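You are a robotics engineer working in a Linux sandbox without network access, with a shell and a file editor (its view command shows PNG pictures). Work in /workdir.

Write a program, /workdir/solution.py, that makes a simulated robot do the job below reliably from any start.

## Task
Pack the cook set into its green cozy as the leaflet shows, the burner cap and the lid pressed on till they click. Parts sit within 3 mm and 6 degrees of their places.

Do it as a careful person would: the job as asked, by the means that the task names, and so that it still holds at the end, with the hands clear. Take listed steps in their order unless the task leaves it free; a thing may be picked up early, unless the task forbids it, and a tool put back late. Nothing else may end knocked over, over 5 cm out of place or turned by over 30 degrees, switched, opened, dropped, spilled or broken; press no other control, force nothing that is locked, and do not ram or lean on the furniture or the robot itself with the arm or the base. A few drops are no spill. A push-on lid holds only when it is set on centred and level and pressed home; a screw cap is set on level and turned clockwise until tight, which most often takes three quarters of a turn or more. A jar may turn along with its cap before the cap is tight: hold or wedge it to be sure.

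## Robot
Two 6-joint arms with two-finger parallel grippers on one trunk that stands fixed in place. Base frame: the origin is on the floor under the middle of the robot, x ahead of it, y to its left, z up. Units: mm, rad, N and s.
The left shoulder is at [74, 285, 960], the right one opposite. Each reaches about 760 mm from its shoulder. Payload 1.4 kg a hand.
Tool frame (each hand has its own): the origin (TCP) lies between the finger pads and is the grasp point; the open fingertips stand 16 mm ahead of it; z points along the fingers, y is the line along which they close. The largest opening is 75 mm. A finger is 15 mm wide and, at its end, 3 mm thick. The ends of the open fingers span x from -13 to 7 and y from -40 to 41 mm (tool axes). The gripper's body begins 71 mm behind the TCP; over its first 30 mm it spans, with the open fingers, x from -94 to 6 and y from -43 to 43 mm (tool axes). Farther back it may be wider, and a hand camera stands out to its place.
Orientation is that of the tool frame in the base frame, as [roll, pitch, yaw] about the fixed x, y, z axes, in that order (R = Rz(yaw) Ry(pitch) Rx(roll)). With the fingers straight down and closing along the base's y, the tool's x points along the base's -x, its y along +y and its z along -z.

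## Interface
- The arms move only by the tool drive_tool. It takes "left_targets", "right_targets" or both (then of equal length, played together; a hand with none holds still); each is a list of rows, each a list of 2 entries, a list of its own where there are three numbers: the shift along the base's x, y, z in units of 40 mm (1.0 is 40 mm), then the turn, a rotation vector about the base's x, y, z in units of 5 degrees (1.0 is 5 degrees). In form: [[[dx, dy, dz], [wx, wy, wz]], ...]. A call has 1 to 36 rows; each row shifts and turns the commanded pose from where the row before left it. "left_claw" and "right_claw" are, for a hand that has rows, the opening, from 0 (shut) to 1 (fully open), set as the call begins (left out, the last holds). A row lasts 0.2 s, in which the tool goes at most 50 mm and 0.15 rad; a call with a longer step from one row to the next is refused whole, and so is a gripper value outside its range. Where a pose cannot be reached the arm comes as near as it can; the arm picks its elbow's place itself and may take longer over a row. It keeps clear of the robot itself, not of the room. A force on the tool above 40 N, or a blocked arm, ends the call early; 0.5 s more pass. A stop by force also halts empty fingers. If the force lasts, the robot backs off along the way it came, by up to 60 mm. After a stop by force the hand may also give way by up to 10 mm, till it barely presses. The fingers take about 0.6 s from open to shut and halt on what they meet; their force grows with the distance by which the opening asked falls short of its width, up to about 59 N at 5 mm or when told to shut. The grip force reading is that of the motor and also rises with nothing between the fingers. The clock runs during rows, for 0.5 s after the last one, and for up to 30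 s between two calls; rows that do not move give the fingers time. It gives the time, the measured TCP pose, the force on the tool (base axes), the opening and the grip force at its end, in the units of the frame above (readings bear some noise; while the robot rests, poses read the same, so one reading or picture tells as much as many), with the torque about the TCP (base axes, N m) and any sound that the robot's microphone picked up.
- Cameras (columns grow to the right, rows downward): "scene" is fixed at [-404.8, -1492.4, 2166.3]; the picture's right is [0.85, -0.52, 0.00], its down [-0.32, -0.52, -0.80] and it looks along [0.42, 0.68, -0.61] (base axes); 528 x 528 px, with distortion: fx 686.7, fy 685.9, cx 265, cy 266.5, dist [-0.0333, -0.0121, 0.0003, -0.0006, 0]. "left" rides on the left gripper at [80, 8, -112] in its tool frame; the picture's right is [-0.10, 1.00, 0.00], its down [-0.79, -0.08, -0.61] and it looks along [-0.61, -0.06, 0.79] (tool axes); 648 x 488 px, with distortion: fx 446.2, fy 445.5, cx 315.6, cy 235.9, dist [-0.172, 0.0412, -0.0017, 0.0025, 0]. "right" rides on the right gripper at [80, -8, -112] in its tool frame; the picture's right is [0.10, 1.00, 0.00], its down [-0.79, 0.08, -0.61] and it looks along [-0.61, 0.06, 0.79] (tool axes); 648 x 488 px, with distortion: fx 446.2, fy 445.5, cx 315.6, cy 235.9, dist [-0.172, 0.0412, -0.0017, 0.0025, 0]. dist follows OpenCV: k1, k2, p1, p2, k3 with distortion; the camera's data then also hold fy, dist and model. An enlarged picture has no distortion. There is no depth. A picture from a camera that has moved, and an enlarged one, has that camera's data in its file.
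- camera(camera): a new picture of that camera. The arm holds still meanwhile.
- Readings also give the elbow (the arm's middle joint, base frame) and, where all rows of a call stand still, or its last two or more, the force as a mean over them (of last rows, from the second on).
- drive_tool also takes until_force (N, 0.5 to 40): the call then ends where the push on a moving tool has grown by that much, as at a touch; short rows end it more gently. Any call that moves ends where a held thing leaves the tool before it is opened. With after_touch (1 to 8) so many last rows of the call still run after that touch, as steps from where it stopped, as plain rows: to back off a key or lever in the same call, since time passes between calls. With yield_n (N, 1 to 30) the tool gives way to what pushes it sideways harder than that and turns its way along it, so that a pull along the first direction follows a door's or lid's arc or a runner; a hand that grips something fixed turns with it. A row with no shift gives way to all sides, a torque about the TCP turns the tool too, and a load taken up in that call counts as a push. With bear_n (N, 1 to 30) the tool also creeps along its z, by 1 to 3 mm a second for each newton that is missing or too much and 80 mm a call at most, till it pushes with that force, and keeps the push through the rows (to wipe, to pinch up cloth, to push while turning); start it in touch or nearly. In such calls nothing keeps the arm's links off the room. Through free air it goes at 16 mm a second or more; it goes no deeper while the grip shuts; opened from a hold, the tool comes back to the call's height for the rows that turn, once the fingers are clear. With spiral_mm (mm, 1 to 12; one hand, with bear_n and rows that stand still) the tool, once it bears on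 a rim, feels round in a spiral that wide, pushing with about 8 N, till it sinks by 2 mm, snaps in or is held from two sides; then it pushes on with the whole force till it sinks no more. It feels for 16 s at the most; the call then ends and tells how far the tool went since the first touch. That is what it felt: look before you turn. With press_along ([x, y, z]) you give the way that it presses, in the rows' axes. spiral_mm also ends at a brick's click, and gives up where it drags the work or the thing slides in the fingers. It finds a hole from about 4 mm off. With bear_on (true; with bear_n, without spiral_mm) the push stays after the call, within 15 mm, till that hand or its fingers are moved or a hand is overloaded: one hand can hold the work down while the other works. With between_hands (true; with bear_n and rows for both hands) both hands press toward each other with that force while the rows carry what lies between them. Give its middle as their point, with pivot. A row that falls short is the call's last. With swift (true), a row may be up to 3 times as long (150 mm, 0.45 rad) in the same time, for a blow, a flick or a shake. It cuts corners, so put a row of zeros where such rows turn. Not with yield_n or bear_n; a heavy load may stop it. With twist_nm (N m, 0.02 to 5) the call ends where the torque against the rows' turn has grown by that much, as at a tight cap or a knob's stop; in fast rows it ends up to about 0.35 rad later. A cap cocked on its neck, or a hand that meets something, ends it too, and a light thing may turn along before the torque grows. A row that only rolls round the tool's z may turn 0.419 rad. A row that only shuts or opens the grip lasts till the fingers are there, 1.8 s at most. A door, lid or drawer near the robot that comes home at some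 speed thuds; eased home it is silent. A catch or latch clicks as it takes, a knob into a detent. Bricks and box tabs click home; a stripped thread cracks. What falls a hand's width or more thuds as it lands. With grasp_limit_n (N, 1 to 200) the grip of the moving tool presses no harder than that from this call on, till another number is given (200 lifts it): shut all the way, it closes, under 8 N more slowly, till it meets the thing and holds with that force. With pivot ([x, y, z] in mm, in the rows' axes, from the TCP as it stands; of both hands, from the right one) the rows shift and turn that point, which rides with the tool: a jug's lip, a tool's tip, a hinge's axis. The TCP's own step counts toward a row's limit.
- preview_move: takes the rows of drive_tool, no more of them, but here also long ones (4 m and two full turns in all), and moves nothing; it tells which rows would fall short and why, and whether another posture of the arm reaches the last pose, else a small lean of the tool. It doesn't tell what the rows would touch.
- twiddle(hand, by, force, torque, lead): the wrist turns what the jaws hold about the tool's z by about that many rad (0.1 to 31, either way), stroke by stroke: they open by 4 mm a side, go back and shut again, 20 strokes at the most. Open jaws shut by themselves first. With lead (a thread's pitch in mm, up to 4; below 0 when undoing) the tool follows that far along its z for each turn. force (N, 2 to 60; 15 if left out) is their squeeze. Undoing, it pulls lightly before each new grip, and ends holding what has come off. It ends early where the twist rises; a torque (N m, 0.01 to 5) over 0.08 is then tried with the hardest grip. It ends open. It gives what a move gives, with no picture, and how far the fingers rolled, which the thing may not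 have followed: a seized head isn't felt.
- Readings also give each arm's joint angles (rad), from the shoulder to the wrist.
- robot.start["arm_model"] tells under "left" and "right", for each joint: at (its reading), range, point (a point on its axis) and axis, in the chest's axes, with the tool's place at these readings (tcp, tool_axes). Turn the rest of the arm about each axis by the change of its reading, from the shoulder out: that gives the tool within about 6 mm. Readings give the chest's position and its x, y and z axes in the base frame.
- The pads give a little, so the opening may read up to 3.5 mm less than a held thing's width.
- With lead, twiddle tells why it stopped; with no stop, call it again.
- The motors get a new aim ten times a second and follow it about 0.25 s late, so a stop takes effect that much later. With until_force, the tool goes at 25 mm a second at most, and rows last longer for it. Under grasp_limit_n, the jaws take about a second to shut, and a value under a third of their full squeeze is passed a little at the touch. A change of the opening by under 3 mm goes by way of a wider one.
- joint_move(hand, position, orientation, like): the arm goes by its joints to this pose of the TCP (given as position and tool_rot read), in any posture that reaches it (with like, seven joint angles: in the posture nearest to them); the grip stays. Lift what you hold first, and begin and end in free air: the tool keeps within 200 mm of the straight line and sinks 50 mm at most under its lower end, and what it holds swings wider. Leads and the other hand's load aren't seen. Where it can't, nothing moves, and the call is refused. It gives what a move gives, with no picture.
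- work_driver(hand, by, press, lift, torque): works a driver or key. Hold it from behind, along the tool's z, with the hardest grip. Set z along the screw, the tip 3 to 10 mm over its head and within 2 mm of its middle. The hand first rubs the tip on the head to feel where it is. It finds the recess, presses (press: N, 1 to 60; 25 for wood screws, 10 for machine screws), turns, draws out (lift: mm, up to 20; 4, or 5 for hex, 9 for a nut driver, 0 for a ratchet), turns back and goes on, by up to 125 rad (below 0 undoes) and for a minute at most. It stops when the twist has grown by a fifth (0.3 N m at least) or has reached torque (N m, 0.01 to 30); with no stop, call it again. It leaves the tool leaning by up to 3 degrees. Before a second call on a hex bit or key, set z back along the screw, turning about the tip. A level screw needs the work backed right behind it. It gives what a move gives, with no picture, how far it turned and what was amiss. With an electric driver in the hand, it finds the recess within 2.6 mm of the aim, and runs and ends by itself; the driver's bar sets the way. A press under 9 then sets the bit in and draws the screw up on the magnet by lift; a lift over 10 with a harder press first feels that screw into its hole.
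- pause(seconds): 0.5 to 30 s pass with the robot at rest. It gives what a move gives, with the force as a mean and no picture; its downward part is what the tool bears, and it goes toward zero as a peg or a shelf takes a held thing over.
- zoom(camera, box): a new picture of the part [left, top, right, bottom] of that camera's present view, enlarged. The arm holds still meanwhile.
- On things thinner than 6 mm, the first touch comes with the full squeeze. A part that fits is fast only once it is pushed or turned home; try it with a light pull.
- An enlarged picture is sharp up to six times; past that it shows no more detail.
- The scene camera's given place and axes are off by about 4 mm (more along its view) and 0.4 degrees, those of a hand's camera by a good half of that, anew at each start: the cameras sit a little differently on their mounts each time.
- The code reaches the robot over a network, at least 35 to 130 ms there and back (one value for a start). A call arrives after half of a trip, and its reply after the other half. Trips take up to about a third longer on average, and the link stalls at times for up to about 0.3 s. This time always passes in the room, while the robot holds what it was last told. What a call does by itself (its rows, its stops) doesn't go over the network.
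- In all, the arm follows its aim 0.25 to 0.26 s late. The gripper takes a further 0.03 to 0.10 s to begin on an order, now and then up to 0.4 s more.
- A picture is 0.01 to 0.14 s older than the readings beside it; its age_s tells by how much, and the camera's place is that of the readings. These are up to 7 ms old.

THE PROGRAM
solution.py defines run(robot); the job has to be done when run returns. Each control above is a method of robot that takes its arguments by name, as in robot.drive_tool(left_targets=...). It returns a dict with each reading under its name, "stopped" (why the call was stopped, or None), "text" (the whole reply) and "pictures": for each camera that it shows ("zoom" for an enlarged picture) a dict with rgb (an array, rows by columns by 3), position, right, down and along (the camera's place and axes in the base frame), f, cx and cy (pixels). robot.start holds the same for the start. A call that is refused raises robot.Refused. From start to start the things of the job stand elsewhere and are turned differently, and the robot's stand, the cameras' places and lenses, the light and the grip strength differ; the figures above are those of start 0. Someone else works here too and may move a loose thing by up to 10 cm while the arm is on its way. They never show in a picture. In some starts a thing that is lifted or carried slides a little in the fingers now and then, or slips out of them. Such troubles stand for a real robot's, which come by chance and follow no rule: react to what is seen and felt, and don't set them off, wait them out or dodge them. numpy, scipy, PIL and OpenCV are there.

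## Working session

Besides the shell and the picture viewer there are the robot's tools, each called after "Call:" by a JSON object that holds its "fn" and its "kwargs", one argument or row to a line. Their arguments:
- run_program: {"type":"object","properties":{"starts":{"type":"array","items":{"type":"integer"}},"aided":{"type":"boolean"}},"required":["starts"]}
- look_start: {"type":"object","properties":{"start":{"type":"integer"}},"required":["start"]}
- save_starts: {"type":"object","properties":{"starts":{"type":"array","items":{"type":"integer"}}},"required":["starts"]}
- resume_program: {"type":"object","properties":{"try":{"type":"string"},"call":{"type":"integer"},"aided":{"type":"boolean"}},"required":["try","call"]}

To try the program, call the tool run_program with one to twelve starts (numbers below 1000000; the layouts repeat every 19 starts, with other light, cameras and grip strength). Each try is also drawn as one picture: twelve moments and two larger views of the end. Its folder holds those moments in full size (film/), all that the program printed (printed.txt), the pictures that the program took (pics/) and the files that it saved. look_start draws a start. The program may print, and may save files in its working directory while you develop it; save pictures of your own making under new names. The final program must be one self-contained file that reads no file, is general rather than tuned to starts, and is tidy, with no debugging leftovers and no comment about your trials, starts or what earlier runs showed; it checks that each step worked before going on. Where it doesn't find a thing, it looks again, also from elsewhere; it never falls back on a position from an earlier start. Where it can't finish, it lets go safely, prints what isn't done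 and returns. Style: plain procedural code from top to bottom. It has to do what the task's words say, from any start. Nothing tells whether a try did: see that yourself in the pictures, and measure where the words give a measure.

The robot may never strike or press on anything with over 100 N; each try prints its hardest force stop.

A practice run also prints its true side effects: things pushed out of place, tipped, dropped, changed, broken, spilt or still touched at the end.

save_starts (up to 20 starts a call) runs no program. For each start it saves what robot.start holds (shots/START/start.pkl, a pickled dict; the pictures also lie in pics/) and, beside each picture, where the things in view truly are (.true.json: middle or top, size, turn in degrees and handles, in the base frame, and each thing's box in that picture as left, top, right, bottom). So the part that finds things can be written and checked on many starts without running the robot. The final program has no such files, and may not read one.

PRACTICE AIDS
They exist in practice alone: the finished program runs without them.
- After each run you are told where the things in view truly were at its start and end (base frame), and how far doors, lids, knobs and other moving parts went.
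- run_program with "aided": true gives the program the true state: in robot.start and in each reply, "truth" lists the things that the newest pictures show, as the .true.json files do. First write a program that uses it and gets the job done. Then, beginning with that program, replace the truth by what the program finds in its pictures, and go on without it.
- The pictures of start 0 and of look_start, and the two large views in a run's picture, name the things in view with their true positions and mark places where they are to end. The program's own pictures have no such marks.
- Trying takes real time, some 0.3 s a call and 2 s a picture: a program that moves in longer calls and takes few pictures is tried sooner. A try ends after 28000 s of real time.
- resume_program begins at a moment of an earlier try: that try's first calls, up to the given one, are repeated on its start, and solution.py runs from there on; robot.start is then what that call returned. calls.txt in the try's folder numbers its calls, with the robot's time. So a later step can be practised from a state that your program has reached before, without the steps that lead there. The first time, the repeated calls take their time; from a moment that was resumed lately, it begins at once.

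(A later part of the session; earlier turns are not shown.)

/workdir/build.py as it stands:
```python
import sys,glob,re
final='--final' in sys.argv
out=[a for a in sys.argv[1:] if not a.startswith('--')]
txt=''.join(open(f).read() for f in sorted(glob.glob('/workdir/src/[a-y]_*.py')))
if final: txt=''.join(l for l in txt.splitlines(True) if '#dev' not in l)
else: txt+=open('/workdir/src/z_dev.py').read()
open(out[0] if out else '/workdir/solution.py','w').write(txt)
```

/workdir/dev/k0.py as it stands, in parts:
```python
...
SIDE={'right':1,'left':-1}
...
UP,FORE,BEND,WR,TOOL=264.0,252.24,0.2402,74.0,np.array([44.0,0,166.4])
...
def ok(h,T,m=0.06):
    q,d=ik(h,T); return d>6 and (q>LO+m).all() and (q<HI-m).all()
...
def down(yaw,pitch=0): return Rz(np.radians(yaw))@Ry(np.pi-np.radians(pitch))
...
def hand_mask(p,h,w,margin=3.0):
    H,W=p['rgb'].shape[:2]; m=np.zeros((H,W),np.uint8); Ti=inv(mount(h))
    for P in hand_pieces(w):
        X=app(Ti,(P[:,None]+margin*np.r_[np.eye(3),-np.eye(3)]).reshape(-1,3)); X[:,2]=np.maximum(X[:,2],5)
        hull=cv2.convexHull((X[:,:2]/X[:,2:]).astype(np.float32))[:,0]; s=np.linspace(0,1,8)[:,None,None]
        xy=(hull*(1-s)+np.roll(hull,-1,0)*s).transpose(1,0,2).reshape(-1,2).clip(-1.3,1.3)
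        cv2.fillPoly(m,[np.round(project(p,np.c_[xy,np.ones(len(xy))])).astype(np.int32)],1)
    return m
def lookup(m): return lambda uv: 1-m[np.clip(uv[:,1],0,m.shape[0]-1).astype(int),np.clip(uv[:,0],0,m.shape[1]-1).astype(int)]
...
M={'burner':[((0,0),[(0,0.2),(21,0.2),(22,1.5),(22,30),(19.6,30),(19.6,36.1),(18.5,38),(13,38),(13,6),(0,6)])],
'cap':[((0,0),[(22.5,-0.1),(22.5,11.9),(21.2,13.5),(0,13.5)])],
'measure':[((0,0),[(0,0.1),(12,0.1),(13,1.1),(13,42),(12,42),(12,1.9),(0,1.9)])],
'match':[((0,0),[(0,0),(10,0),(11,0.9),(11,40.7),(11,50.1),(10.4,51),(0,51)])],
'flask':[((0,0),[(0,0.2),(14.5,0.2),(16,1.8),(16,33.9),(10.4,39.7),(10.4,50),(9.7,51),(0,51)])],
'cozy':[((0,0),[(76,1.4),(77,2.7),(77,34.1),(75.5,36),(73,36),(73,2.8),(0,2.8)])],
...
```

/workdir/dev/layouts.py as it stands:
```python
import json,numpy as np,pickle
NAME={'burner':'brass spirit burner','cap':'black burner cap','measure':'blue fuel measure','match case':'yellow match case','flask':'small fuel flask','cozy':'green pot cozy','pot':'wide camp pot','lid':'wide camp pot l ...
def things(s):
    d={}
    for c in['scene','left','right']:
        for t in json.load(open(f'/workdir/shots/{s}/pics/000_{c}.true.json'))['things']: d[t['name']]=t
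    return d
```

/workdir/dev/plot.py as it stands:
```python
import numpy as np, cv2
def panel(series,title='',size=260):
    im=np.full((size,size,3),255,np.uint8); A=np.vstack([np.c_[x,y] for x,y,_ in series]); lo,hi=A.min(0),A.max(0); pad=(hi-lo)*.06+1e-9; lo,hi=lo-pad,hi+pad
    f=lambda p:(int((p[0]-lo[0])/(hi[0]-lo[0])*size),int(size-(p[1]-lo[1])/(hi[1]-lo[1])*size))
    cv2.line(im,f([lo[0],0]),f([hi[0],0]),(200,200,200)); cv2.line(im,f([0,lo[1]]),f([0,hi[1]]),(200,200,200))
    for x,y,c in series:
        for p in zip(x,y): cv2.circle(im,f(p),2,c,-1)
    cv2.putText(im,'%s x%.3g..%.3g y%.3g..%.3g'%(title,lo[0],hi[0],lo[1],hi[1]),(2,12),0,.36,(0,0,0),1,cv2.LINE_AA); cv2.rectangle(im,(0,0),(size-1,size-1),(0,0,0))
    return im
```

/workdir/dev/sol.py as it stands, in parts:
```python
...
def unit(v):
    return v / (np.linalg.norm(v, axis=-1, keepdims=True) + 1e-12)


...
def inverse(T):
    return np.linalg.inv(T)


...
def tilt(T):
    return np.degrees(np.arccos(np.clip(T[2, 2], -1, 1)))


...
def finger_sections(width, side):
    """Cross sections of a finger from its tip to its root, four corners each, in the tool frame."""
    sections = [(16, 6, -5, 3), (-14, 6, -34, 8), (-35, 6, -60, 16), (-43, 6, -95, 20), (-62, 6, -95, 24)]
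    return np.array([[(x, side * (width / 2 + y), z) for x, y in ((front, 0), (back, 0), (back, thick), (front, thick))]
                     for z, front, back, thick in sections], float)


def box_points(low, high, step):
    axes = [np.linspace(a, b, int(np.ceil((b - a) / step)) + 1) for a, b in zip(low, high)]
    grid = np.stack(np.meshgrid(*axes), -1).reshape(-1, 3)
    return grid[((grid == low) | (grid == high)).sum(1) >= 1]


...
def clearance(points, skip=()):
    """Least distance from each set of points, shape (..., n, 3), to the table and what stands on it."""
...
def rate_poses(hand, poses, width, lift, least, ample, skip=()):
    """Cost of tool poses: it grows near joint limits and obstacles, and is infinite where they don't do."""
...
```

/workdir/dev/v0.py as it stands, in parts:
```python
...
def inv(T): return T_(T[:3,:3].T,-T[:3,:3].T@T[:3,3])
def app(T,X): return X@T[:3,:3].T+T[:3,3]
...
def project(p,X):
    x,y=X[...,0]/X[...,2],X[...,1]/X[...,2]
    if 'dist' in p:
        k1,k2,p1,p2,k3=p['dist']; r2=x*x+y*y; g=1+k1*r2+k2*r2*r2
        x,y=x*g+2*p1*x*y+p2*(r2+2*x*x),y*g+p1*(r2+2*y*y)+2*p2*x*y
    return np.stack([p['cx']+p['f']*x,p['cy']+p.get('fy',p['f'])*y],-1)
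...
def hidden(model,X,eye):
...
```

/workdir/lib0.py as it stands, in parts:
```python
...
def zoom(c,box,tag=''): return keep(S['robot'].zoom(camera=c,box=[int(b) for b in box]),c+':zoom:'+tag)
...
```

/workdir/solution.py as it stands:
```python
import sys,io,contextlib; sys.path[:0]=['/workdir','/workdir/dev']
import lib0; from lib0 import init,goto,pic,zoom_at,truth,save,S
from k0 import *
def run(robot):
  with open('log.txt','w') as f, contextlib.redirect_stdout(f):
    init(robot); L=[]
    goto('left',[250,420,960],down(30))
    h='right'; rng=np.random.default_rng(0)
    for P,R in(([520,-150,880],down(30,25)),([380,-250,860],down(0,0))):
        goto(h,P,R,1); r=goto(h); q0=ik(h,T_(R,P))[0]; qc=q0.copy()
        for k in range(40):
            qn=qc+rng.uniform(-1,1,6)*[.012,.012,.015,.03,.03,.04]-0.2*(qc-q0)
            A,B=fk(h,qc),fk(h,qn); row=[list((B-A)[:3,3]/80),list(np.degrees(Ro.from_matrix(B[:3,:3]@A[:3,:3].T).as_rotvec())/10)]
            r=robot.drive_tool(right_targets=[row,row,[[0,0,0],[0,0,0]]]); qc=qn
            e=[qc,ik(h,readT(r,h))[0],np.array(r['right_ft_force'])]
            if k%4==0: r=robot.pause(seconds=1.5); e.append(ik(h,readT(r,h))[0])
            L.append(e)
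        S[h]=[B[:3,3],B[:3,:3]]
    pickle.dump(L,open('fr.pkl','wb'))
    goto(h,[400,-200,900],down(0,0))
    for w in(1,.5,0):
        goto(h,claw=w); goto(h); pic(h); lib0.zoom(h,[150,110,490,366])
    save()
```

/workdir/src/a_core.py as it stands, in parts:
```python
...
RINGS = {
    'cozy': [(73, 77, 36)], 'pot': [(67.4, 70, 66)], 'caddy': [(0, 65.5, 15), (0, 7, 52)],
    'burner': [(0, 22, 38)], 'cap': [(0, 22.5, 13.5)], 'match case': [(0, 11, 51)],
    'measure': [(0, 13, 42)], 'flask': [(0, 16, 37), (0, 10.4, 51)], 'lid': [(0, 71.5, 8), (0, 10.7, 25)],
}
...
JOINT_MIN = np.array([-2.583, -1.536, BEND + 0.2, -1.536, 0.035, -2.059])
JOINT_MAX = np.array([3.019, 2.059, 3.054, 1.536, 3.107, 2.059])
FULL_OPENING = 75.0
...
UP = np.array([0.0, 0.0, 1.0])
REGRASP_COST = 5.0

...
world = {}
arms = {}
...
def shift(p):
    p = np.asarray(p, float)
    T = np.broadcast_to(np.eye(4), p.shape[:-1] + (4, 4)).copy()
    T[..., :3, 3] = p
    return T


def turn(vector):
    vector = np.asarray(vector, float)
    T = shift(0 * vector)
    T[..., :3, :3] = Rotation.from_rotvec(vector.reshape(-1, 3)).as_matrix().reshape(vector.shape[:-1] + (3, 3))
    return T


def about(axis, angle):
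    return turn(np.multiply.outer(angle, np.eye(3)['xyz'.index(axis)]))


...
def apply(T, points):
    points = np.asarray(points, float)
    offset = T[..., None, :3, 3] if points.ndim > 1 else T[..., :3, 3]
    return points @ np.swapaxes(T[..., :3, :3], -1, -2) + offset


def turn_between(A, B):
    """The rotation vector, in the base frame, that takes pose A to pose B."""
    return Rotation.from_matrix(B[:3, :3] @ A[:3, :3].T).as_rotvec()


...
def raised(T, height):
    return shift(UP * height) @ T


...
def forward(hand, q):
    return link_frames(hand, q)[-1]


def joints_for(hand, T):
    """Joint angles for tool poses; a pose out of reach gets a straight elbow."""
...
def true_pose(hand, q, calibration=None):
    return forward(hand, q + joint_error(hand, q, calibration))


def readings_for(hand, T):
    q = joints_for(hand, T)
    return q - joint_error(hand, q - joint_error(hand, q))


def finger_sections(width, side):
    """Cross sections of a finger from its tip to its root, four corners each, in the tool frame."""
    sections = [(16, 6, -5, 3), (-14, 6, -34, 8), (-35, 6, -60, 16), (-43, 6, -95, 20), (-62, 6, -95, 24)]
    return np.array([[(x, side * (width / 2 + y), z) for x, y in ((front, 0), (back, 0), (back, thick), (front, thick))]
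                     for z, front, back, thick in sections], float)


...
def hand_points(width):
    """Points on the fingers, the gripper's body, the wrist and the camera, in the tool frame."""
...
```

View /workdir/m.png

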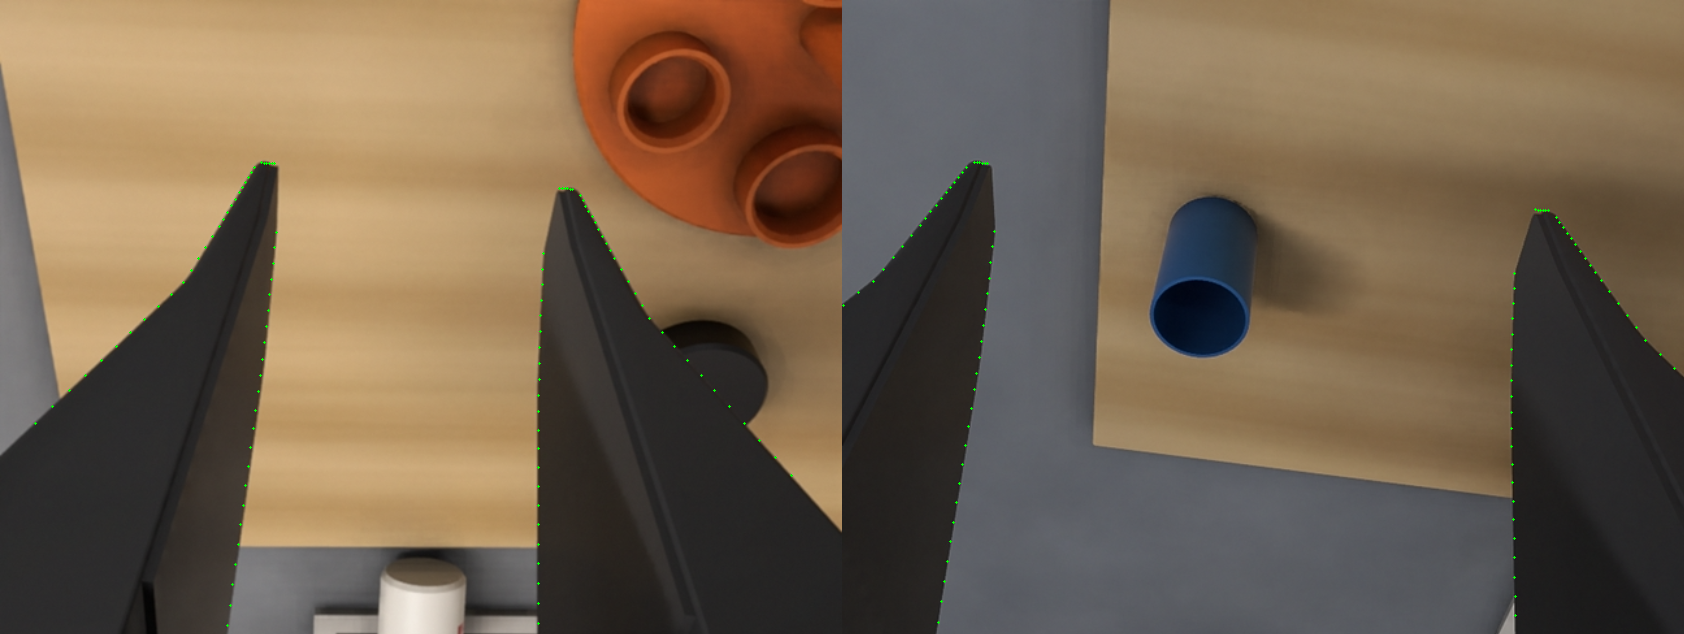

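```bash
cd /workdir/dev && (timeout 570 python3 fg.py | sed -n 8p > /tmp/fg.txt &) ; cat > col.py <<'E'
from k0 import *
from plot import panel
D=pickle.load(open('D.pkl','rb'))
print(D[0].keys())
COL=dict(burner=(0,140,200),cap=(0,0,0),measure=(255,0,0),match=(0,220,220),flask=(0,0,255),cozy=(0,160,0),pot=(160,160,160),lid=(200,0,200),caddy=(0,80,255))
from layouts import things
import json
S1,S2=[],[]
rng=np.random.default_rng(0)
def feat(c):
    l=np.log(c.astype(float)+6); return l[:,0]-l[:,1],l[:,1]-l[:,2],l.mean(1)
rows=[]
for s in range(19):
    st=pickle.load(open(f'../shots/{s}/start.pkl','rb'))
    for h in SIDE:
        p=st['pictures'][h]; im=cv2.GaussianBlur(p['rgb'],(0,0),1); m=hand_mask(p,h,75,-3)>0
        f=np.median(im[m],0); hsv=cv2.cvtColor(im,cv2.COLOR_RGB2HSV); w=(hsv[...,0]>12)&(hsv[...,0]<24)&(hsv[...,1]>60)&(hsv[...,1]<140)&(hsv[...,2]>90)
        wd=np.median(im[w],0); rows.append(np.r_[np.ravel(feat(f[None])),np.ravel(feat(wd[None]))])
rows=np.array(rows); np.set_printoptions(precision=2,suppress=True,linewidth=200)
print('finger rg gb l | wood rg gb l'); print(rows.min(0),rows.mean(0),rows.max(0),sep='\n')
for d in D:
    p=d['pz']; T=d['T2']; im=p['rgb']; n=d['n']
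    pts=[]
    for (cx,cy),prof in M[n]:
        for (r0,z0),(r1,z1) in zip(prof,prof[1:]):
            k=int(np.pi*(r0+r1)*np.hypot(r1-r0,z1-z0)/(6 if n in('match','measure','flask','cap','burner') else 60))+1
            a=rng.uniform(0,6.28,k); u=rng.uniform(.15,.85,k); r=r0+(r1-r0)*u; pts.append(np.c_[cx+r*np.cos(a),cy+r*np.sin(a),z0+(z1-z0)*u])
    X=np.vstack(pts); X=X[~hidden(M[n],X,inv(T)[:3,3])]; uv=project(p,app(T,X)); ok=(lookup(d['mz'])(uv)>0)&(uv>0).all(1)&(uv<[647,487]).all(1); uv=uv[ok].astype(int)[rng.permutation(ok.sum())[:40]]
    if d['s2']>.4:
        a,b,l=feat(cv2.GaussianBlur(im,(0,0),1)[uv[:,1],uv[:,0]]); S1.append((a,b,COL[n])); S2.append((l,b,COL[n]))
    p=d['pz']; uv=rng.integers(0,[647,300],(12,2)); a,b,l=feat(cv2.GaussianBlur(im,(0,0),1)[uv[:,1],uv[:,0]]); S1.append((a,b,(255,200,0))); S2.append((l,b,(255,200,0)))
cv2.imwrite('../m.png',np.hstack([panel(S1,'rg/gb',800),panel(S2,'l/gb',800)]))
E
python3 col.py; sleep 45; cat /tmp/fg.txt
```

```text
dict_keys(['run', 'h', 'n', 'p', 'pz', 'm', 'mz', 'T', 'Tz', 'W', 't', 'r', 's', 'truth', 'T2', 's2'])
finger rg gb l | wood rg gb l
[-0.1  -0.12  3.42  0.09  0.21  4.64]
[ 0.01 -0.01  3.89  0.17  0.31  4.95]
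[0.07 0.07 4.14 0.23 0.38 5.17]
```

View /workdir/m.png

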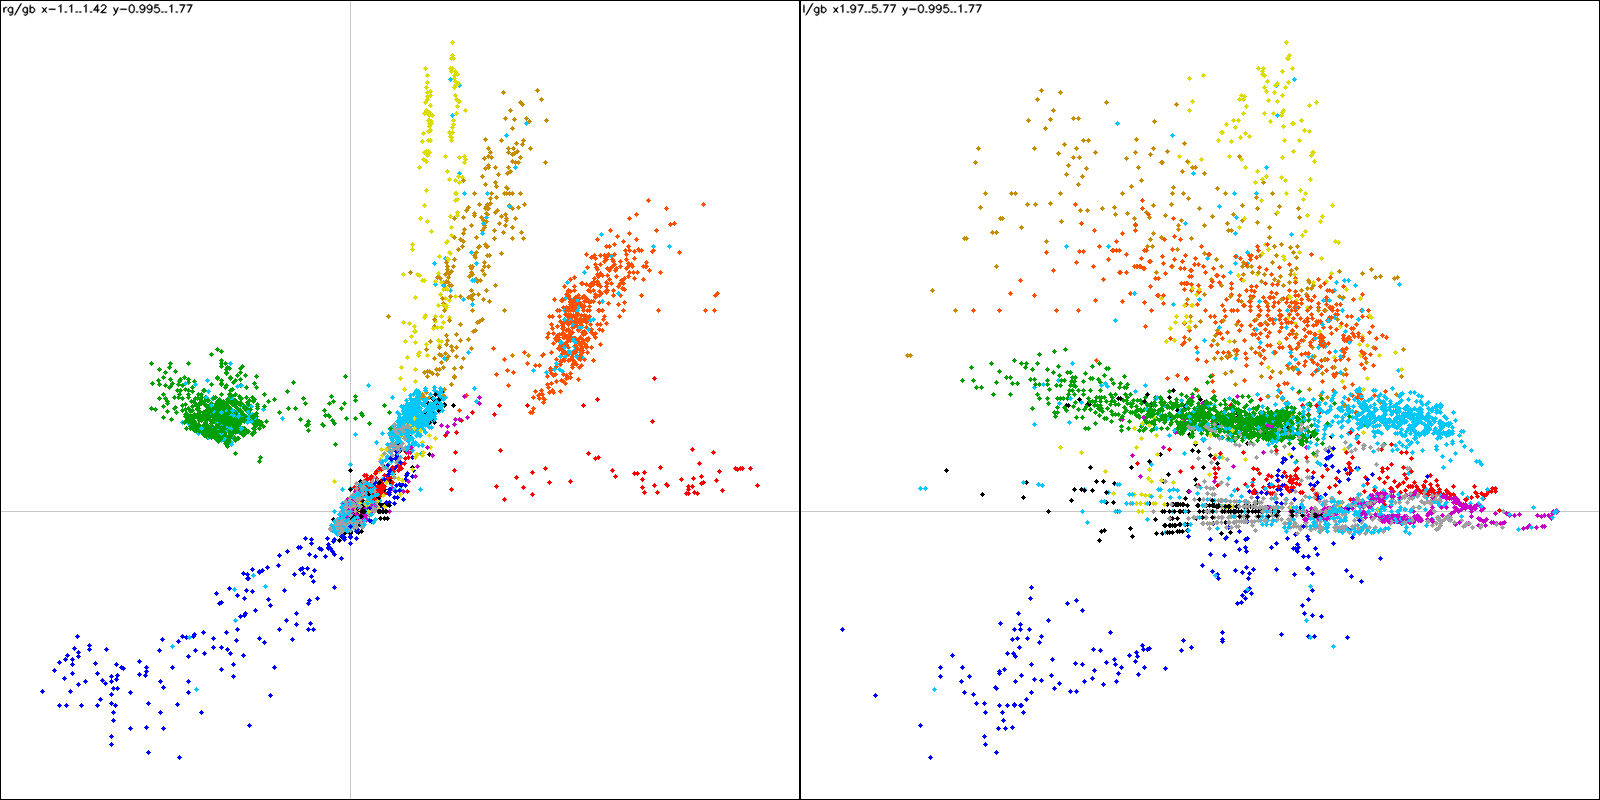

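```bash
cd /workdir && cat /tmp/fg.txt; python3 - <<'E'
s=open('src/a_core.py').read()
s=s.replace("[(16, 6, -5, 3), (-14, 6, -34, 8), (-35, 6, -60, 16), (-43, 6, -95, 20), (-62, 6, -95, 24)]","[(16, 6, -5, 3.2), (-12, 6, -32, 8.4), (-35, 6, -60, 18), (-43, 6, -95, 22), (-62, 6, -95, 24)]")
open('src/a_core.py','w').write(s)
E
cat > src/c_move.py <<'E'


# ---------------------------------------------------------------- moving

def take_readings(reply):
    for hand, arm in arms.items():
        arm['read'] = shift(reply[hand + '_position'])
        arm['read'][:3, :3] = Rotation.from_euler('xyz', reply[hand + '_tool_rot']).as_matrix()
        arm['width'] = reply[hand + '_width']


def tool_pose(hand):
    return true_pose(hand, joints_for(hand, arms[hand]['read']))


def as_read(hand, T):
    """The pose that the readings show when the tool truly is at T."""
    return forward(hand, readings_for(hand, T))


def drive(robot, hand, poses, opening=None, **options):
    """Commands poses, as the readings count them, one to a row."""
    arm = arms[hand]
    if opening is not None:
        options[hand + '_claw'] = float(np.clip(opening / FULL_OPENING, 0, 1))
    for start in range(0, len(poses), 36):
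        rows = []
        for T in poses[start:start + 36]:
            step, spin = T[:3, 3] - arm['command'][:3, 3], turn_between(arm['command'], T)
            rows.append([(step / 40).tolist(), (np.degrees(spin) / 5).tolist()])
            arm['command'] = T
        reply = robot.drive_tool(**{hand + '_targets': rows}, **options)
        take_readings(reply)
        note_reply(hand, reply)  #dev
        if reply['stopped'] or 'out of reach' in reply['text']:
            arm['command'] = arm['read']
            break
    return reply


def line(A, B, step=30.0):
    """Rows from pose A to pose B."""
    move, spin = B[:3, 3] - A[:3, 3], turn_between(A, B)
    count = int(np.ceil(max(np.linalg.norm(move) / step, np.linalg.norm(spin) * 300 / step, 1)))
    return [shift(A[:3, 3] + s * move) @ turn(s * spin) @ shift(-A[:3, 3]) @ A for s in np.arange(1, count + 1) / count]


def paced(poses):
    """Rows picked from a dense path so that the tool starts and stops gently."""
    lengths = [max(np.linalg.norm(B[:3, 3] - A[:3, 3]), 320 * np.linalg.norm(turn_between(A, B)))
               for A, B in zip(poses, poses[1:])]
    along, rows, last = np.r_[0, np.cumsum(lengths)], [], 0.0
    for T, s in zip(poses[1:-1], along[1:-1]):
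        if s - last > min(34, 8 + 0.7 * last, 4 + 0.8 * (along[-1] - s)):
            rows.append(T)
            last = s
    return rows + [poses[-1]]


def load_points(hand):
    """Points on the part that the hand holds, in the tool frame."""
    if not arms[hand]['holds']:
        return np.zeros((0, 3))
    name, held = arms[hand]['holds']
    angles = np.linspace(0, 2 * np.pi, 24, endpoint=False)
    return apply(held, [(outer * np.cos(a), outer * np.sin(a), z)
                        for _, outer, height in RINGS[name] for z in (0, height) for a in angles])


def route(hand, goal, width):
    """A dense path of joint angles to the goal: up as far as is needed, across by the joints, and down."""
    start = true_pose(hand, joints_for(hand, arms[hand]['command']))
    points = np.vstack([hand_points(width)[::2], load_points(hand)])
    best = None
    for height in world['top'] + np.array([0, 70, 100, 130, 160, 190, 220]):
        legs = [readings_for(hand, np.array([T] + line(T, raised(T, max(height - T[2, 3], 0)), 5))) for T in (start, goal)]
        count = int(np.abs(legs[0][-1] - legs[1][-1]).dot([800, 500, 400, 320, 320, 320]) / 6) + 2
        across = np.linspace(legs[0][-1], legs[1][-1], count)
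        path = np.vstack([legs[0], across, legs[1][::-1]])
        room = clearance(apply(true_pose(hand, across[::2]), points)).min()
        if np.minimum(path - JOINT_MIN, JOINT_MAX - path).min() < -0.02:
            room -= 100
        if best is None or room > best[0] + 1:
            best = room, path
        if room > 18:
            break
    note('route', hand, 'room %.0f' % best[0]) if best[0] < 12 else None  #dev
    return best[1]


def travel(robot, hand, goal, opening=None):
    """Takes the tool to a pose, clear of everything. Tells whether it got there."""
    arm = arms[hand]
    for other in SIDE:
        if other != hand and not arms[other]['parked'] and goal is not PARKING[hand]:
            park(robot, other)
    arm['parked'] = False
    for _ in range(2):
        path = forward(hand, route(hand, goal, max(arm['width'], opening or 0)))
        drive(robot, hand, paced(path) + [path[-1]], opening)
        if np.linalg.norm((arm['read'] - path[-1])[:3, 3]) < 25:
            return True
    return False


def park(robot, hand):
    travel(robot, hand, PARKING[hand])
    arms[hand]['parked'] = True
E
sed -i "s/^REGRASP_COST = 5.0/&/" src/a_core.py
cat >> src/a_core.py <<'E'


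PARKING = {hand: shift([200, -540 * s, 980]) @ about('z', -s) @ about('y', np.pi - 0.1) for hand, s in SIDE.items()}
E
cat > src/z_dev.py <<'E'


# ---- dev
import pickle, time
DEV = {'log': None, 't': 0, 'pics': [], 'truth': {}}
NAME={'burner':'brass spirit burner','cap':'black burner cap','measure':'blue fuel measure','match case':'yellow match case','flask':'small fuel flask','cozy':'green pot cozy','pot':'wide camp pot','lid':'wide camp pot lid','caddy':'orange caddy'}
def fmt(x):
    if isinstance(x, np.ndarray): return '[' + ' '.join('%.1f' % v for v in x.ravel()) + ']'
    if isinstance(x, (float, np.floating)): return '%.2f' % x
    return str(x)
def note(*a):
    if DEV.get('stdout'): print(*map(fmt, a)); return
    if DEV['log'] is None: DEV['log'] = open('log.txt', 'w')
    print('%5.0f' % DEV['t'], *map(fmt, a), file=DEV['log'], flush=True)
def note_truth(reply):
    for t in reply.get('truth') or []: DEV['truth'][t['name']] = t
def note_reply(hand, reply):
    DEV['t'] = reply['t']; note_truth(reply)
    odd = {k: v for k, v in reply.items() if k not in ('t', 'text', 'pictures', 'truth', 'stopped') and not k.startswith(('left_', 'right_', 'chest'))}
    if odd or reply['stopped']: note('REPLY', hand, reply['stopped'], odd)
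E
cat > exp.py <<'E'
def run(robot):
    for h in SIDE: arms[h]={'calibration':np.zeros(15),'holds':None,'parked':False}
    take_readings(robot.start)
    for h in SIDE: arms[h]['command']=arms[h]['read']
    world.update(top=749.,parts={},board=shift([450,0,749]))
    h='right'; rng=np.random.default_rng(1); L=[]
    seq=np.array([1,-.85,.7,-.55,.4,-.25,.1,0])
    def cart(T,a,seq=seq): return [shift(np.array([.6,.6,.8])*a*s)@T for s in seq]
    def jnt(T,a,seq=seq): return list(forward(h,joints_for(h,T)+np.outer(seq,a)*1e-3))
    long=np.r_[np.linspace(1,0,14)*(-1)**np.arange(14)]
    D={'cart6':lambda T:cart(T,6),'jA':lambda T:jnt(T,[12,22,-22,20,20,20]),'jB':lambda T:jnt(T,[12,22,-22,20,20,20],long),'jC':lambda T:jnt(T,[9,18,-16,-16,-16,14],long),'jD':lambda T:jnt(T,[16,30,-30,25,25,25],long)}
    for k in range(8):
        T=shift([460+rng.uniform(-40,50),rng.uniform(-60,40),900])@about('z',np.radians(rng.uniform(30,70)))@about('y',np.pi-np.radians(rng.uniform(25,40)))
        travel(robot,h,T)
        for name in rng.permutation(list(D)):
            T=shift(rng.uniform(-4,4,3))@T
            drive(robot,h,D[name](T)); e=(arms[h]['read']-T)[:3,3]; r=np.degrees(turn_between(T,arms[h]['read']))
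            sp=[2,4,8][rng.integers(3)]
            B=raised(T,-8); drive(robot,h,line(T,B,sp)); e2=(arms[h]['read']-B)[:3,3]
            drive(robot,h,[T]); L.append((name,sp,e,r,e2,k))
    pickle.dump(L,open('d.pkl','wb'))
E
python3 build.py && cat exp.py >> solution.py
```

```text
1 [  3.22   4.39   5.77   8.12  13.13  18.17  -4.36 -12.99 -21.12 -29.4  -37.87 -46.7    0.05  -2.66] 0.13
```

Call:
{"fn": "run_program", "kwargs": {
  "starts": [2,4,6]
}}

```text
start 2: the program ran to its end; ended at 214 s after 129 calls; force stops 0; side effects: none; picture: runs/009_start2/film.png
truly, at the start (base frame, mm): wide camp pot middle [399.0, 297.0, 782.0], turned -46.0 degrees; orange caddy middle [421.0, -86.0, 775.0], turned 10.0 degrees; brass spirit burner middle [364.0, 42.0, 768.0], turned -59.0 degrees; small fuel flask middle [660.0, -176.0, 765.0], turned 125.0 degrees; blue fuel measure middle [349.0, -223.0, 770.0], turned 108.0 degrees; yellow match case middle [361.0, -272.0, 774.0], turned -51.0 degrees; black burner cap middle [542.0, -94.0, 756.0], turned 167.0 degrees; wide camp pot lid middle [608.0, 421.0, 760.0], turned 103.0 degrees; cook set board middle [479.0, 80.0, 744.0], turned -90.0 degrees; green pot cozy middle [504.0, 80.0, 767.0], turned -90.0 degrees
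truly, at the end (base frame, mm): wide camp pot middle [399.0, 297.0, 782.0], turned -46.0 degrees; orange caddy middle [421.0, -86.0, 775.0], turned 10.0 degrees; brass spirit burner middle [364.0, 42.0, 768.0], turned -59.0 degrees; small fuel flask middle [660.0, -176.0, 765.0], turned 125.0 degrees; blue fuel measure middle [349.0, -223.0, 770.0], turned 108.0 degrees; yellow match case middle [361.0, -272.0, 774.0], turned -51.0 degrees; black burner cap middle [542.0, -94.0, 756.0], turned 167.0 degrees; wide camp pot lid middle [608.0, 421.0, 760.0], turned 103.0 degrees; green pot cozy middle [504.0, 80.0, 767.0], turned -90.0 degrees; cook set board middle [479.0, 80.0, 744.0], turned -90.0 degrees; cook set leaflet middle [772.0, -7.0, 873.0], turned -91.0 degrees

start 4: the program ran to its end; ended at 214 s after 129 calls; force stops 0; side effects: none; picture: runs/009_start4/film.png
truly, at the start (base frame, mm): wide camp pot middle [333.0, 342.0, 782.0], turned -99.0 degrees; orange caddy middle [330.0, -61.0, 775.0], turned 78.0 degrees; brass spirit burner middle [460.0, 14.0, 768.0], turned -177.0 degrees; small fuel flask middle [537.0, -89.0, 774.0], turned 68.0 degrees; blue fuel measure middle [488.0, -217.0, 770.0], turned -147.0 degrees; yellow match case middle [559.0, 90.0, 774.0], turned 101.0 degrees; black burner cap middle [295.0, 80.0, 756.0], turned 134.0 degrees; wide camp pot lid middle [528.0, 448.0, 761.0], turned 74.0 degrees; green pot cozy middle [454.0, 130.0, 767.0], turned -90.0 degrees; cook set board middle [429.0, 130.0, 744.0], turned -90.0 degrees; cook set leaflet middle [700.0, 120.0, 873.0], turned -93.0 degrees
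truly, at the end (base frame, mm): wide camp pot middle [333.0, 342.0, 782.0], turned -99.0 degrees; orange caddy middle [330.0, -61.0, 775.0], turned 78.0 degrees; brass spirit burner middle [460.0, 14.0, 768.0], turned -177.0 degrees; small fuel flask middle [537.0, -89.0, 774.0], turned 68.0 degrees; blue fuel measure middle [488.0, -217.0, 770.0], turned -147.0 degrees; yellow match case middle [559.0, 90.0, 774.0], turned 101.0 degrees; black burner cap middle [295.0, 80.0, 756.0], turned 134.0 degrees; wide camp pot lid middle [528.0, 448.0, 761.0], turned 74.0 degrees; green pot cozy middle [454.0, 130.0, 767.0], turned -90.0 degrees; cook set board middle [429.0, 130.0, 744.0], turned -90.0 degrees; cook set leaflet middle [700.0, 120.0, 873.0], turned -93.0 degrees

start 6: the program ran to its end; ended at 225 s after 129 calls; force stops 0; side effects: none; picture: runs/009_start6/film.png
truly, at the start (base frame, mm): wide camp pot middle [374.0, 205.0, 782.0], turned -90.0 degrees; orange caddy middle [383.0, -173.0, 775.0], turned -26.0 degrees; brass spirit burner middle [551.0, -223.0, 768.0], turned 168.0 degrees; small fuel flask middle [258.0, -171.0, 765.0], turned 44.0 degrees; blue fuel measure middle [363.0, -310.0, 770.0], turned -148.0 degrees; yellow match case middle [465.0, -313.0, 774.0], turned 41.0 degrees; black burner cap middle [569.0, -394.0, 747.0], turned 72.0 degrees; wide camp pot lid middle [494.0, 387.0, 761.0], turned 11.0 degrees; cook set board middle [429.0, 30.0, 744.0], turned -90.0 degrees; green pot cozy middle [454.0, 30.0, 767.0], turned -90.0 degrees; teal pack towel middle [465.0, -712.0, 761.0]
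truly, at the end (base frame, mm): wide camp pot middle [374.0, 205.0, 782.0], turned -90.0 degrees; orange caddy middle [383.0, -173.0, 775.0], turned -26.0 degrees; brass spirit burner middle [551.0, -223.0, 768.0], turned 168.0 degrees; small fuel flask middle [258.0, -171.0, 765.0], turned 44.0 degrees; blue fuel measure middle [363.0, -310.0, 770.0], turned -148.0 degrees; yellow match case middle [465.0, -313.0, 774.0], turned 41.0 degrees; black burner cap middle [569.0, -394.0, 747.0], turned 72.0 degrees; wide camp pot lid middle [494.0, 387.0, 761.0], turned 11.0 degrees; green pot cozy middle [454.0, 30.0, 767.0], turned -90.0 degrees; cook set board middle [429.0, 30.0, 744.0], turned -90.0 degrees; cook set leaflet middle [725.0, 85.0, 873.0], turned -87.0 degrees
```

```bash
cd /workdir && cat runs/009_start2/log.txt 2>/dev/null | head -5; python3 - <<'E'
import pickle,numpy as np
np.set_printoptions(precision=1,suppress=True,linewidth=200)
for s in(2,4,6):
    L=pickle.load(open(f'runs/009_start{s}/d.pkl','rb'))
    for n in('cart6','jA','jB','jC','jD'):
        e=np.array([l[2] for l in L if l[0]==n]); r=np.array([l[3] for l in L if l[0]==n]); print(s,n,'mean',e.mean(0),'sd',e.std(0),'rot sd',r.std(0))
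    for sp in(2,4,8):
        e=np.array([l[4]-l[2] for l in L if l[1]==sp]); e2=np.array([l[4] for l in L if l[1]==sp]); print('   descent',sp,'rel mean',e.mean(0),'sd',e.std(0),'abs',e2.mean(0),e2.std(0))
E
```

```text
    5 REPLY left None {"left joints allow a turn about the tool's z of": [2.094, -2.094]}
    8 REPLY right None {"right joints allow a turn about the tool's z of": [1.92, -2.094]}
   11 REPLY right None {"right joints allow a turn about the tool's z of": [1.92, -2.094]}
   13 REPLY right None {"right joints allow a turn about the tool's z of": [1.92, -2.094]}
   14 REPLY right None {"right joints allow a turn about the tool's z of": [1.92, -2.094]}
2 cart6 mean [-0.8 -0.5 -1.6] sd [0.5 0.6 0.5] rot sd [0.1 0.1 0.1]
2 jA mean [-1.1 -0.5 -1.5] sd [0.4 0.5 0.7] rot sd [0.1 0.1 0.1]
2 jB mean [-0.7 -0.4 -1. ] sd [0.4 0.3 0.3] rot sd [0.1 0.1 0.1]
2 jC mean [-1.1 -0.5 -1.5] sd [0.7 0.4 1.2] rot sd [0.1 0.1 0.1]
2 jD mean [-0.9 -0.3 -0.9] sd [0.2 0.4 0.6] rot sd [0.1 0.1 0.1]
   descent 2 rel mean [0.5 0.5 4.2] sd [0.6 0.4 0.9] abs [-0.4  0.2  3.1] [0.6 0.5 0.9]
   descent 4 rel mean [0.7 0.5 4.2] sd [0.7 0.5 0.9] abs [-0.3  0.   2.7] [0.7 0.6 1. ]
   descent 8 rel mean [0.8 0.6 4.3] sd [0.6 0.7 1. ] abs [-0.1  0.1  3.2] [0.3 0.6 0.7]
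4 cart6 mean [-0.3 -0.6 -0.6] sd [0.4 0.8 0.9] rot sd [0.1 0.1 0.1]
4 jA mean [-0.5 -0.5 -0.6] sd [0.9 0.5 0.9] rot sd [0.1 0.1 0.1]
4 jB mean [-0.4 -0.4 -1.2] sd [0.6 0.4 1.1] rot sd [0.1 0.2 0.1]
4 jC mean [-0.2 -0.1 -0.3] sd [0.5 0.6 1.4] rot sd [0.1 0.1 0.1]
4 jD mean [-0.6 -0.9 -1.1] sd [0.9 0.4 1.1] rot sd [0.1 0.1 0.1]
   descent 2 rel mean [0.4 0.5 3.8] sd [0.7 0.8 1.1] abs [-0.2  0.   2.9] [0.7 0.5 1.1]
   descent 4 rel mean [0.5 0.4 3.5] sd [0.9 0.8 1.1] abs [ 0.1 -0.   2.5] [0.9 0.8 1.4]
   descent 8 rel mean [0.3 0.5 3. ] sd [0.8 0.7 1.3] abs [ 0.1 -0.1  2.7] [0.9 0.6 1.4]
6 cart6 mean [-0.2 -0.6 -1.5] sd [0.5 0.8 0.8] rot sd [0.1 0.1 0.1]
6 jA mean [-0.5 -0.8 -1.3] sd [0.6 0.5 0.5] rot sd [0.1 0.1 0.1]
6 jB mean [-0.3 -0.6 -1.3] sd [0.2 0.4 0.5] rot sd [0.1 0.1 0.1]
6 jC mean [-0.4 -0.3 -1.4] sd [0.4 0.4 0.5] rot sd [0.1 0.1 0.1]
6 jD mean [-0.4 -0.5 -1.3] sd [0.4 0.5 0.8] rot sd [0.1 0.1 0. ]
   descent 2 rel mean [0.9 0.6 4.4] sd [0.6 0.5 0.7] abs [0.4 0.1 3. ] [0.5 0.5 0.7]
   descent 4 rel mean [0.8 0.4 3.9] sd [0.7 0.7 0.9] abs [ 0.5 -0.2  2.6] [0.7 0.6 1.1]
   descent 8 rel mean [0.8 0.7 3.9] sd [0.7 0.5 1.3] abs [0.4 0.1 2.4] [0.7 0.9 1.3]
```

```bash
cd /workdir && cat >> src/c_move.py <<'E'


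def settle(robot, hand, goal, within=0.8):
    """Brings the tool exactly to a pose close by. A dying wobble frees the joints from their friction."""
    arm, wanted = arms[hand], as_read(hand, goal)
    wobble = np.outer(np.linspace(1, 0, 12) * (-1) ** np.arange(12), [0.012, 0.022, -0.022, 0.02, 0.02, 0.02])
    for _ in range(3):
        aim = shift(arm['droop']) @ wanted
        drive(robot, hand, line(arm['command'], aim, 12)[:-1] + list(forward(hand, joints_for(hand, aim) + wobble)))
        error = (wanted - arm['read'])[:3, 3]
        arm['droop'] = np.clip(arm['droop'] + 0.6 * error, -10, 10)
        if np.linalg.norm(error * [1, 1, 0.5]) < within:
            break
    note('  settle', _, error, 'droop', arm['droop'])  #dev


def move_straight(robot, hand, goal, step=12.0, opening=None, **options):
    aim = shift(arms[hand]['droop']) @ as_read(hand, goal)
    return drive(robot, hand, line(arms[hand]['command'], aim, step) + [aim], opening, **options)


def set_fingers(robot, hand, opening, **options):
    return drive(robot, hand, [arms[hand]['command']] * 5, opening, **options)
E
cat > src/d_see.py <<'E'


# ---------------------------------------------------------------- pictures

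def project(pic, points):
    """Pixels of points given in the camera's frame."""
    depth = np.maximum(points[..., 2], 1)
    x, y = (points[..., 0] / depth).clip(-1.3, 1.3), (points[..., 1] / depth).clip(-1.3, 1.3)
    k1, k2, p1, p2, _ = pic['dist']
    r2 = x * x + y * y
    radial = 1 + k1 * r2 + k2 * r2 * r2
    return np.stack([pic['cx'] + pic['f'] * (x * radial + 2 * p1 * x * y + p2 * (r2 + 2 * x * x)),
                     pic['cy'] + pic['fy'] * (y * radial + p1 * (r2 + 2 * y * y) + 2 * p2 * x * y)], -1)


def camera_pose(pic):
    return true_pose(pic['hand'], pic['joints']) @ arms[pic['hand']]['camera']


def on_plane(pic, pixels, height):
    """Where the rays through pixels meet a level plane."""
    matrix = np.array([[pic['f'], 0, pic['cx']], [0, pic['fy'], pic['cy']], [0, 0, 1]])
    xy = cv2.undistortPointsIter(np.array(pixels, float).reshape(-1, 1, 2), matrix, pic['dist'], None, None, (3, 10, 1e-3))
    C = camera_pose(pic)
    rays = np.c_[xy[:, 0], np.ones(len(xy))] @ C[:3, :3].T
    return C[:3, 3] + rays * ((height - C[2, 3]) / np.minimum(rays[:, 2], -0.01))[:, None]


def sample(image, pixels):
    """The image's values at pixels; zero outside it."""
    u, v = np.round(pixels[..., 0]).astype(int), np.round(pixels[..., 1]).astype(int)
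    rows, columns = image.shape
    return image[v.clip(0, rows - 1), u.clip(0, columns - 1)] * ((u > 1) & (u < columns - 2) & (v > 1) & (v < rows - 2))


def hand_mask(pic, margin):
    """The pixels that the camera's own hand covers."""
    mask = np.zeros(pic['rgb'].shape[:2], np.uint8)
    pieces = [box_points((-94, -44, -101), (8, 44, -62), 200)]
    for side in (1, -1):
        sections = finger_sections(pic['width'], side)
        pieces += [np.vstack(pair) for pair in zip(sections, sections[1:])]
    for piece in pieces:
        corners = (piece[:, None] + margin * np.r_[np.eye(3), -np.eye(3)]).reshape(-1, 3)
        seen = apply(inverse(arms[pic['hand']]['camera']), corners)
        hull = cv2.convexHull((seen[:, :2] / np.maximum(seen[:, 2:], 5)).astype(np.float32))[:, 0]
        outline = np.linspace(hull, np.roll(hull, -1, 0), 8, axis=1).reshape(-1, 2)
        cv2.fillPoly(mask, [np.round(project(pic, np.c_[outline, np.ones(len(outline))])).astype(np.int32)], 1)
    return mask > 0


def given_pose(picture):
    T = shift(picture['position'])
    T[:3, :3] = Rotation.from_matrix(np.c_[picture['right'], picture['down'], picture['along']]).as_matrix()
    return T


def photo(robot, hand, centre=None, radius=0):
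    """A new picture of a hand's camera: the whole view, or the part round a ball, enlarged."""
    arm = arms[hand]
    if centre is None:
        reply = robot.camera(camera=hand)
    else:
        seen = apply(inverse(tool_pose(hand) @ arm['camera']), centre)
        size = np.array(arm['lens']['rgb'].shape[1::-1], float)
        half = size / 2 * np.clip(2 * arm['lens']['f'] * radius / max(seen[2], 50) / size[1], 0.2, 0.98)
        pixel = np.clip(project(arm['lens'], seen), half, size - half)
        reply = robot.zoom(camera=hand, box=[int(v) for v in np.r_[pixel - half, pixel + half]])
    picture = reply['pictures'][hand if centre is None else 'zoom']
    arm['read'] = given_pose(picture) @ inverse(arm['mount'])
    pic = {'rgb': np.asarray(picture['rgb'], np.uint8), 'f': picture['f'], 'fy': picture.get('fy', picture['f']),
           'cx': picture['cx'], 'cy': picture['cy'], 'dist': np.array(picture.get('dist', np.zeros(5)), float),
           'hand': hand, 'joints': joints_for(hand, arm['read']), 'width': arm['width']}
    note_photo(pic, reply)  #dev
    return pic


def view_pose(hand, target, distance, slant=25, facing=None):
    """A tool pose from which the camera sees the target above the fingers, about so far off and so many
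    degrees from the vertical; with facing, looking in that direction of the compass. Also its cost."""
    distances, leans, headings = np.meshgrid(distance * np.array([0.85, 1, 1.2, 1.5]),
                                             np.radians(np.arange(-30, 41, 10)), np.radians(np.arange(0, 360, 15)))
    attitude = about('z', headings) @ about('y', np.pi - leans)
    camera = attitude @ arms[hand]['camera']
    ray = camera[..., :3, :3] @ unit(np.array([0, -0.21, 1]))
    poses = shift(target - ray * distances[..., None] - camera[..., :3, 3]) @ attitude
    cost = rate_poses(hand, poses, FULL_OPENING, 0, 25, 45) + 6 * np.abs(np.log(distances / distance))
    cost += ((np.degrees(np.arccos(-ray[..., 2])) - slant) / 12) ** 2 + np.maximum(230 - poses[..., 0, 3], 0) / 10
    if facing is None:
        cost += 0.5 * np.abs(joints_for(hand, poses)[..., 5])
    else:
        cost += 5 * (1 - np.cos(headings - facing))
    best = np.unravel_index(cost.argmin(), cost.shape)
    return poses[best], cost[best]


def look_at(robot, hands, target, distance, slant=25, facing=None):
    """Points the camera of the best placed of these hands at the target. Gives that hand, or None."""
    views = {hand: view_pose(hand, np.asarray(target, float), distance, slant, facing) for hand in hands}
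    hand = min(hands, key=lambda h: views[h][1] + 1.5 * arms[h]['parked'])
    if np.isinf(views[hand][1]):
        return None
    travel(robot, hand, views[hand][0], FULL_OPENING)
    drive(robot, hand, [arms[hand]['command']])
    return hand
E
cat >> src/z_dev.py <<'E'
def note_photo(pic, reply):
    note_truth(reply); DEV['n'] = pic['n'] = DEV.get('n', 0) + 1
    pic['truth'] = {t['name']: t for t in reply.get('truth') or []}
    import os; os.makedirs('p', exist_ok=True)
    d = {k: v for k, v in pic.items() if k != 'rgb'}; d['png'] = cv2.imencode('.png', pic['rgb'])[1]; d['tag'] = DEV.get('tag')
    d['arms'] = {h: {k: v for k, v in a.items() if k != 'lens'} for h, a in arms.items()}; d['world'] = {k: v for k, v in world.items() if k != 'sightings'}
    pickle.dump(d, open('p/%03d.pkl' % pic['n'], 'wb'))
def load_pic(f, restore=False):
    d = pickle.load(open(f, 'rb')); d['rgb'] = cv2.imdecode(d.pop('png'), 1)
    if restore: arms.update(d['arms']); world.clear(); world.update(d['world'])
    return d
E
sed -i "s/not k.startswith(('left_', 'right_', 'chest'))/not k.startswith(('left_', 'right_', 'chest')) and 'allow a turn' not in k/" src/z_dev.py
cat > exp.py <<'E'
def run(robot):
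    for h in SIDE: arms[h]={'calibration':np.zeros(12),'holds':None,'parked':False,'droop':np.zeros(3)}
    take_readings(robot.start); note_truth(robot.start)
    for h,a in arms.items():
        a['command']=a['read']; a['lens']=robot.start['pictures'][h]; a['mount']=a['camera']=inverse(a['read'])@given_pose(a['lens'])
    world.update(top=749.,parts={},board=shift([450,0,749]))
    for h in('left','right'):
        s=-SIDE[h]
        for x,y in((360,40),(580,60),(620,340),(360,350)):
            DEV['tag']='survey'; T,c=view_pose(h,np.array([x,y*s,749.]),400); note(h,x,y,T[:3,3],tilt(T),c)
            look_at(robot,[h],[x,y*s,749],400); photo(robot,h)
    tr=DEV['truth']; c=np.array(tr[NAME['cozy']]['centre'],float)
    b=tr['cook set board']['centre']; world['board']=shift([b[0],b[1],749])
    lf=tr['cook set leaflet']; world['leaflet']=shift([*lf['centre'][:2],740])@about('z',np.radians(lf['yaw']+90))@shift([-96,0,0])
    for n,N in NAME.items():
        if N in tr: world['parts'][n]=shift(np.array(tr[N]['centre'])-UP*HEIGHT[n]/2)
        else: note('unseen',n)
    for h in('right','left'):
        out=np.arctan2(c[1]+300*SIDE[h],c[0]-60)
        for f,sl in((-1,20),(0,50),(1,20)):
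            DEV['tag']='cozy'; T,k=view_pose(h,c,260,sl,out+f); note(h,T[:3,3],tilt(T),k)
            look_at(robot,[h],c,260,sl,out+f); photo(robot,h,c,115)
    for n in sorted(ORDER,key=lambda n:-world['parts'][n][1,3]):
        c=np.array(tr[NAME[n]]['centre'],float); DEV['tag']=n
        h=look_at(robot,list(SIDE),c,200+RADIUS[n],30); note(n,h)
        if h: photo(robot,h); photo(robot,h,c,RADIUS[n]+45)
E
python3 build.py && cat exp.py >> solution.py
```

```text
(no output)
```

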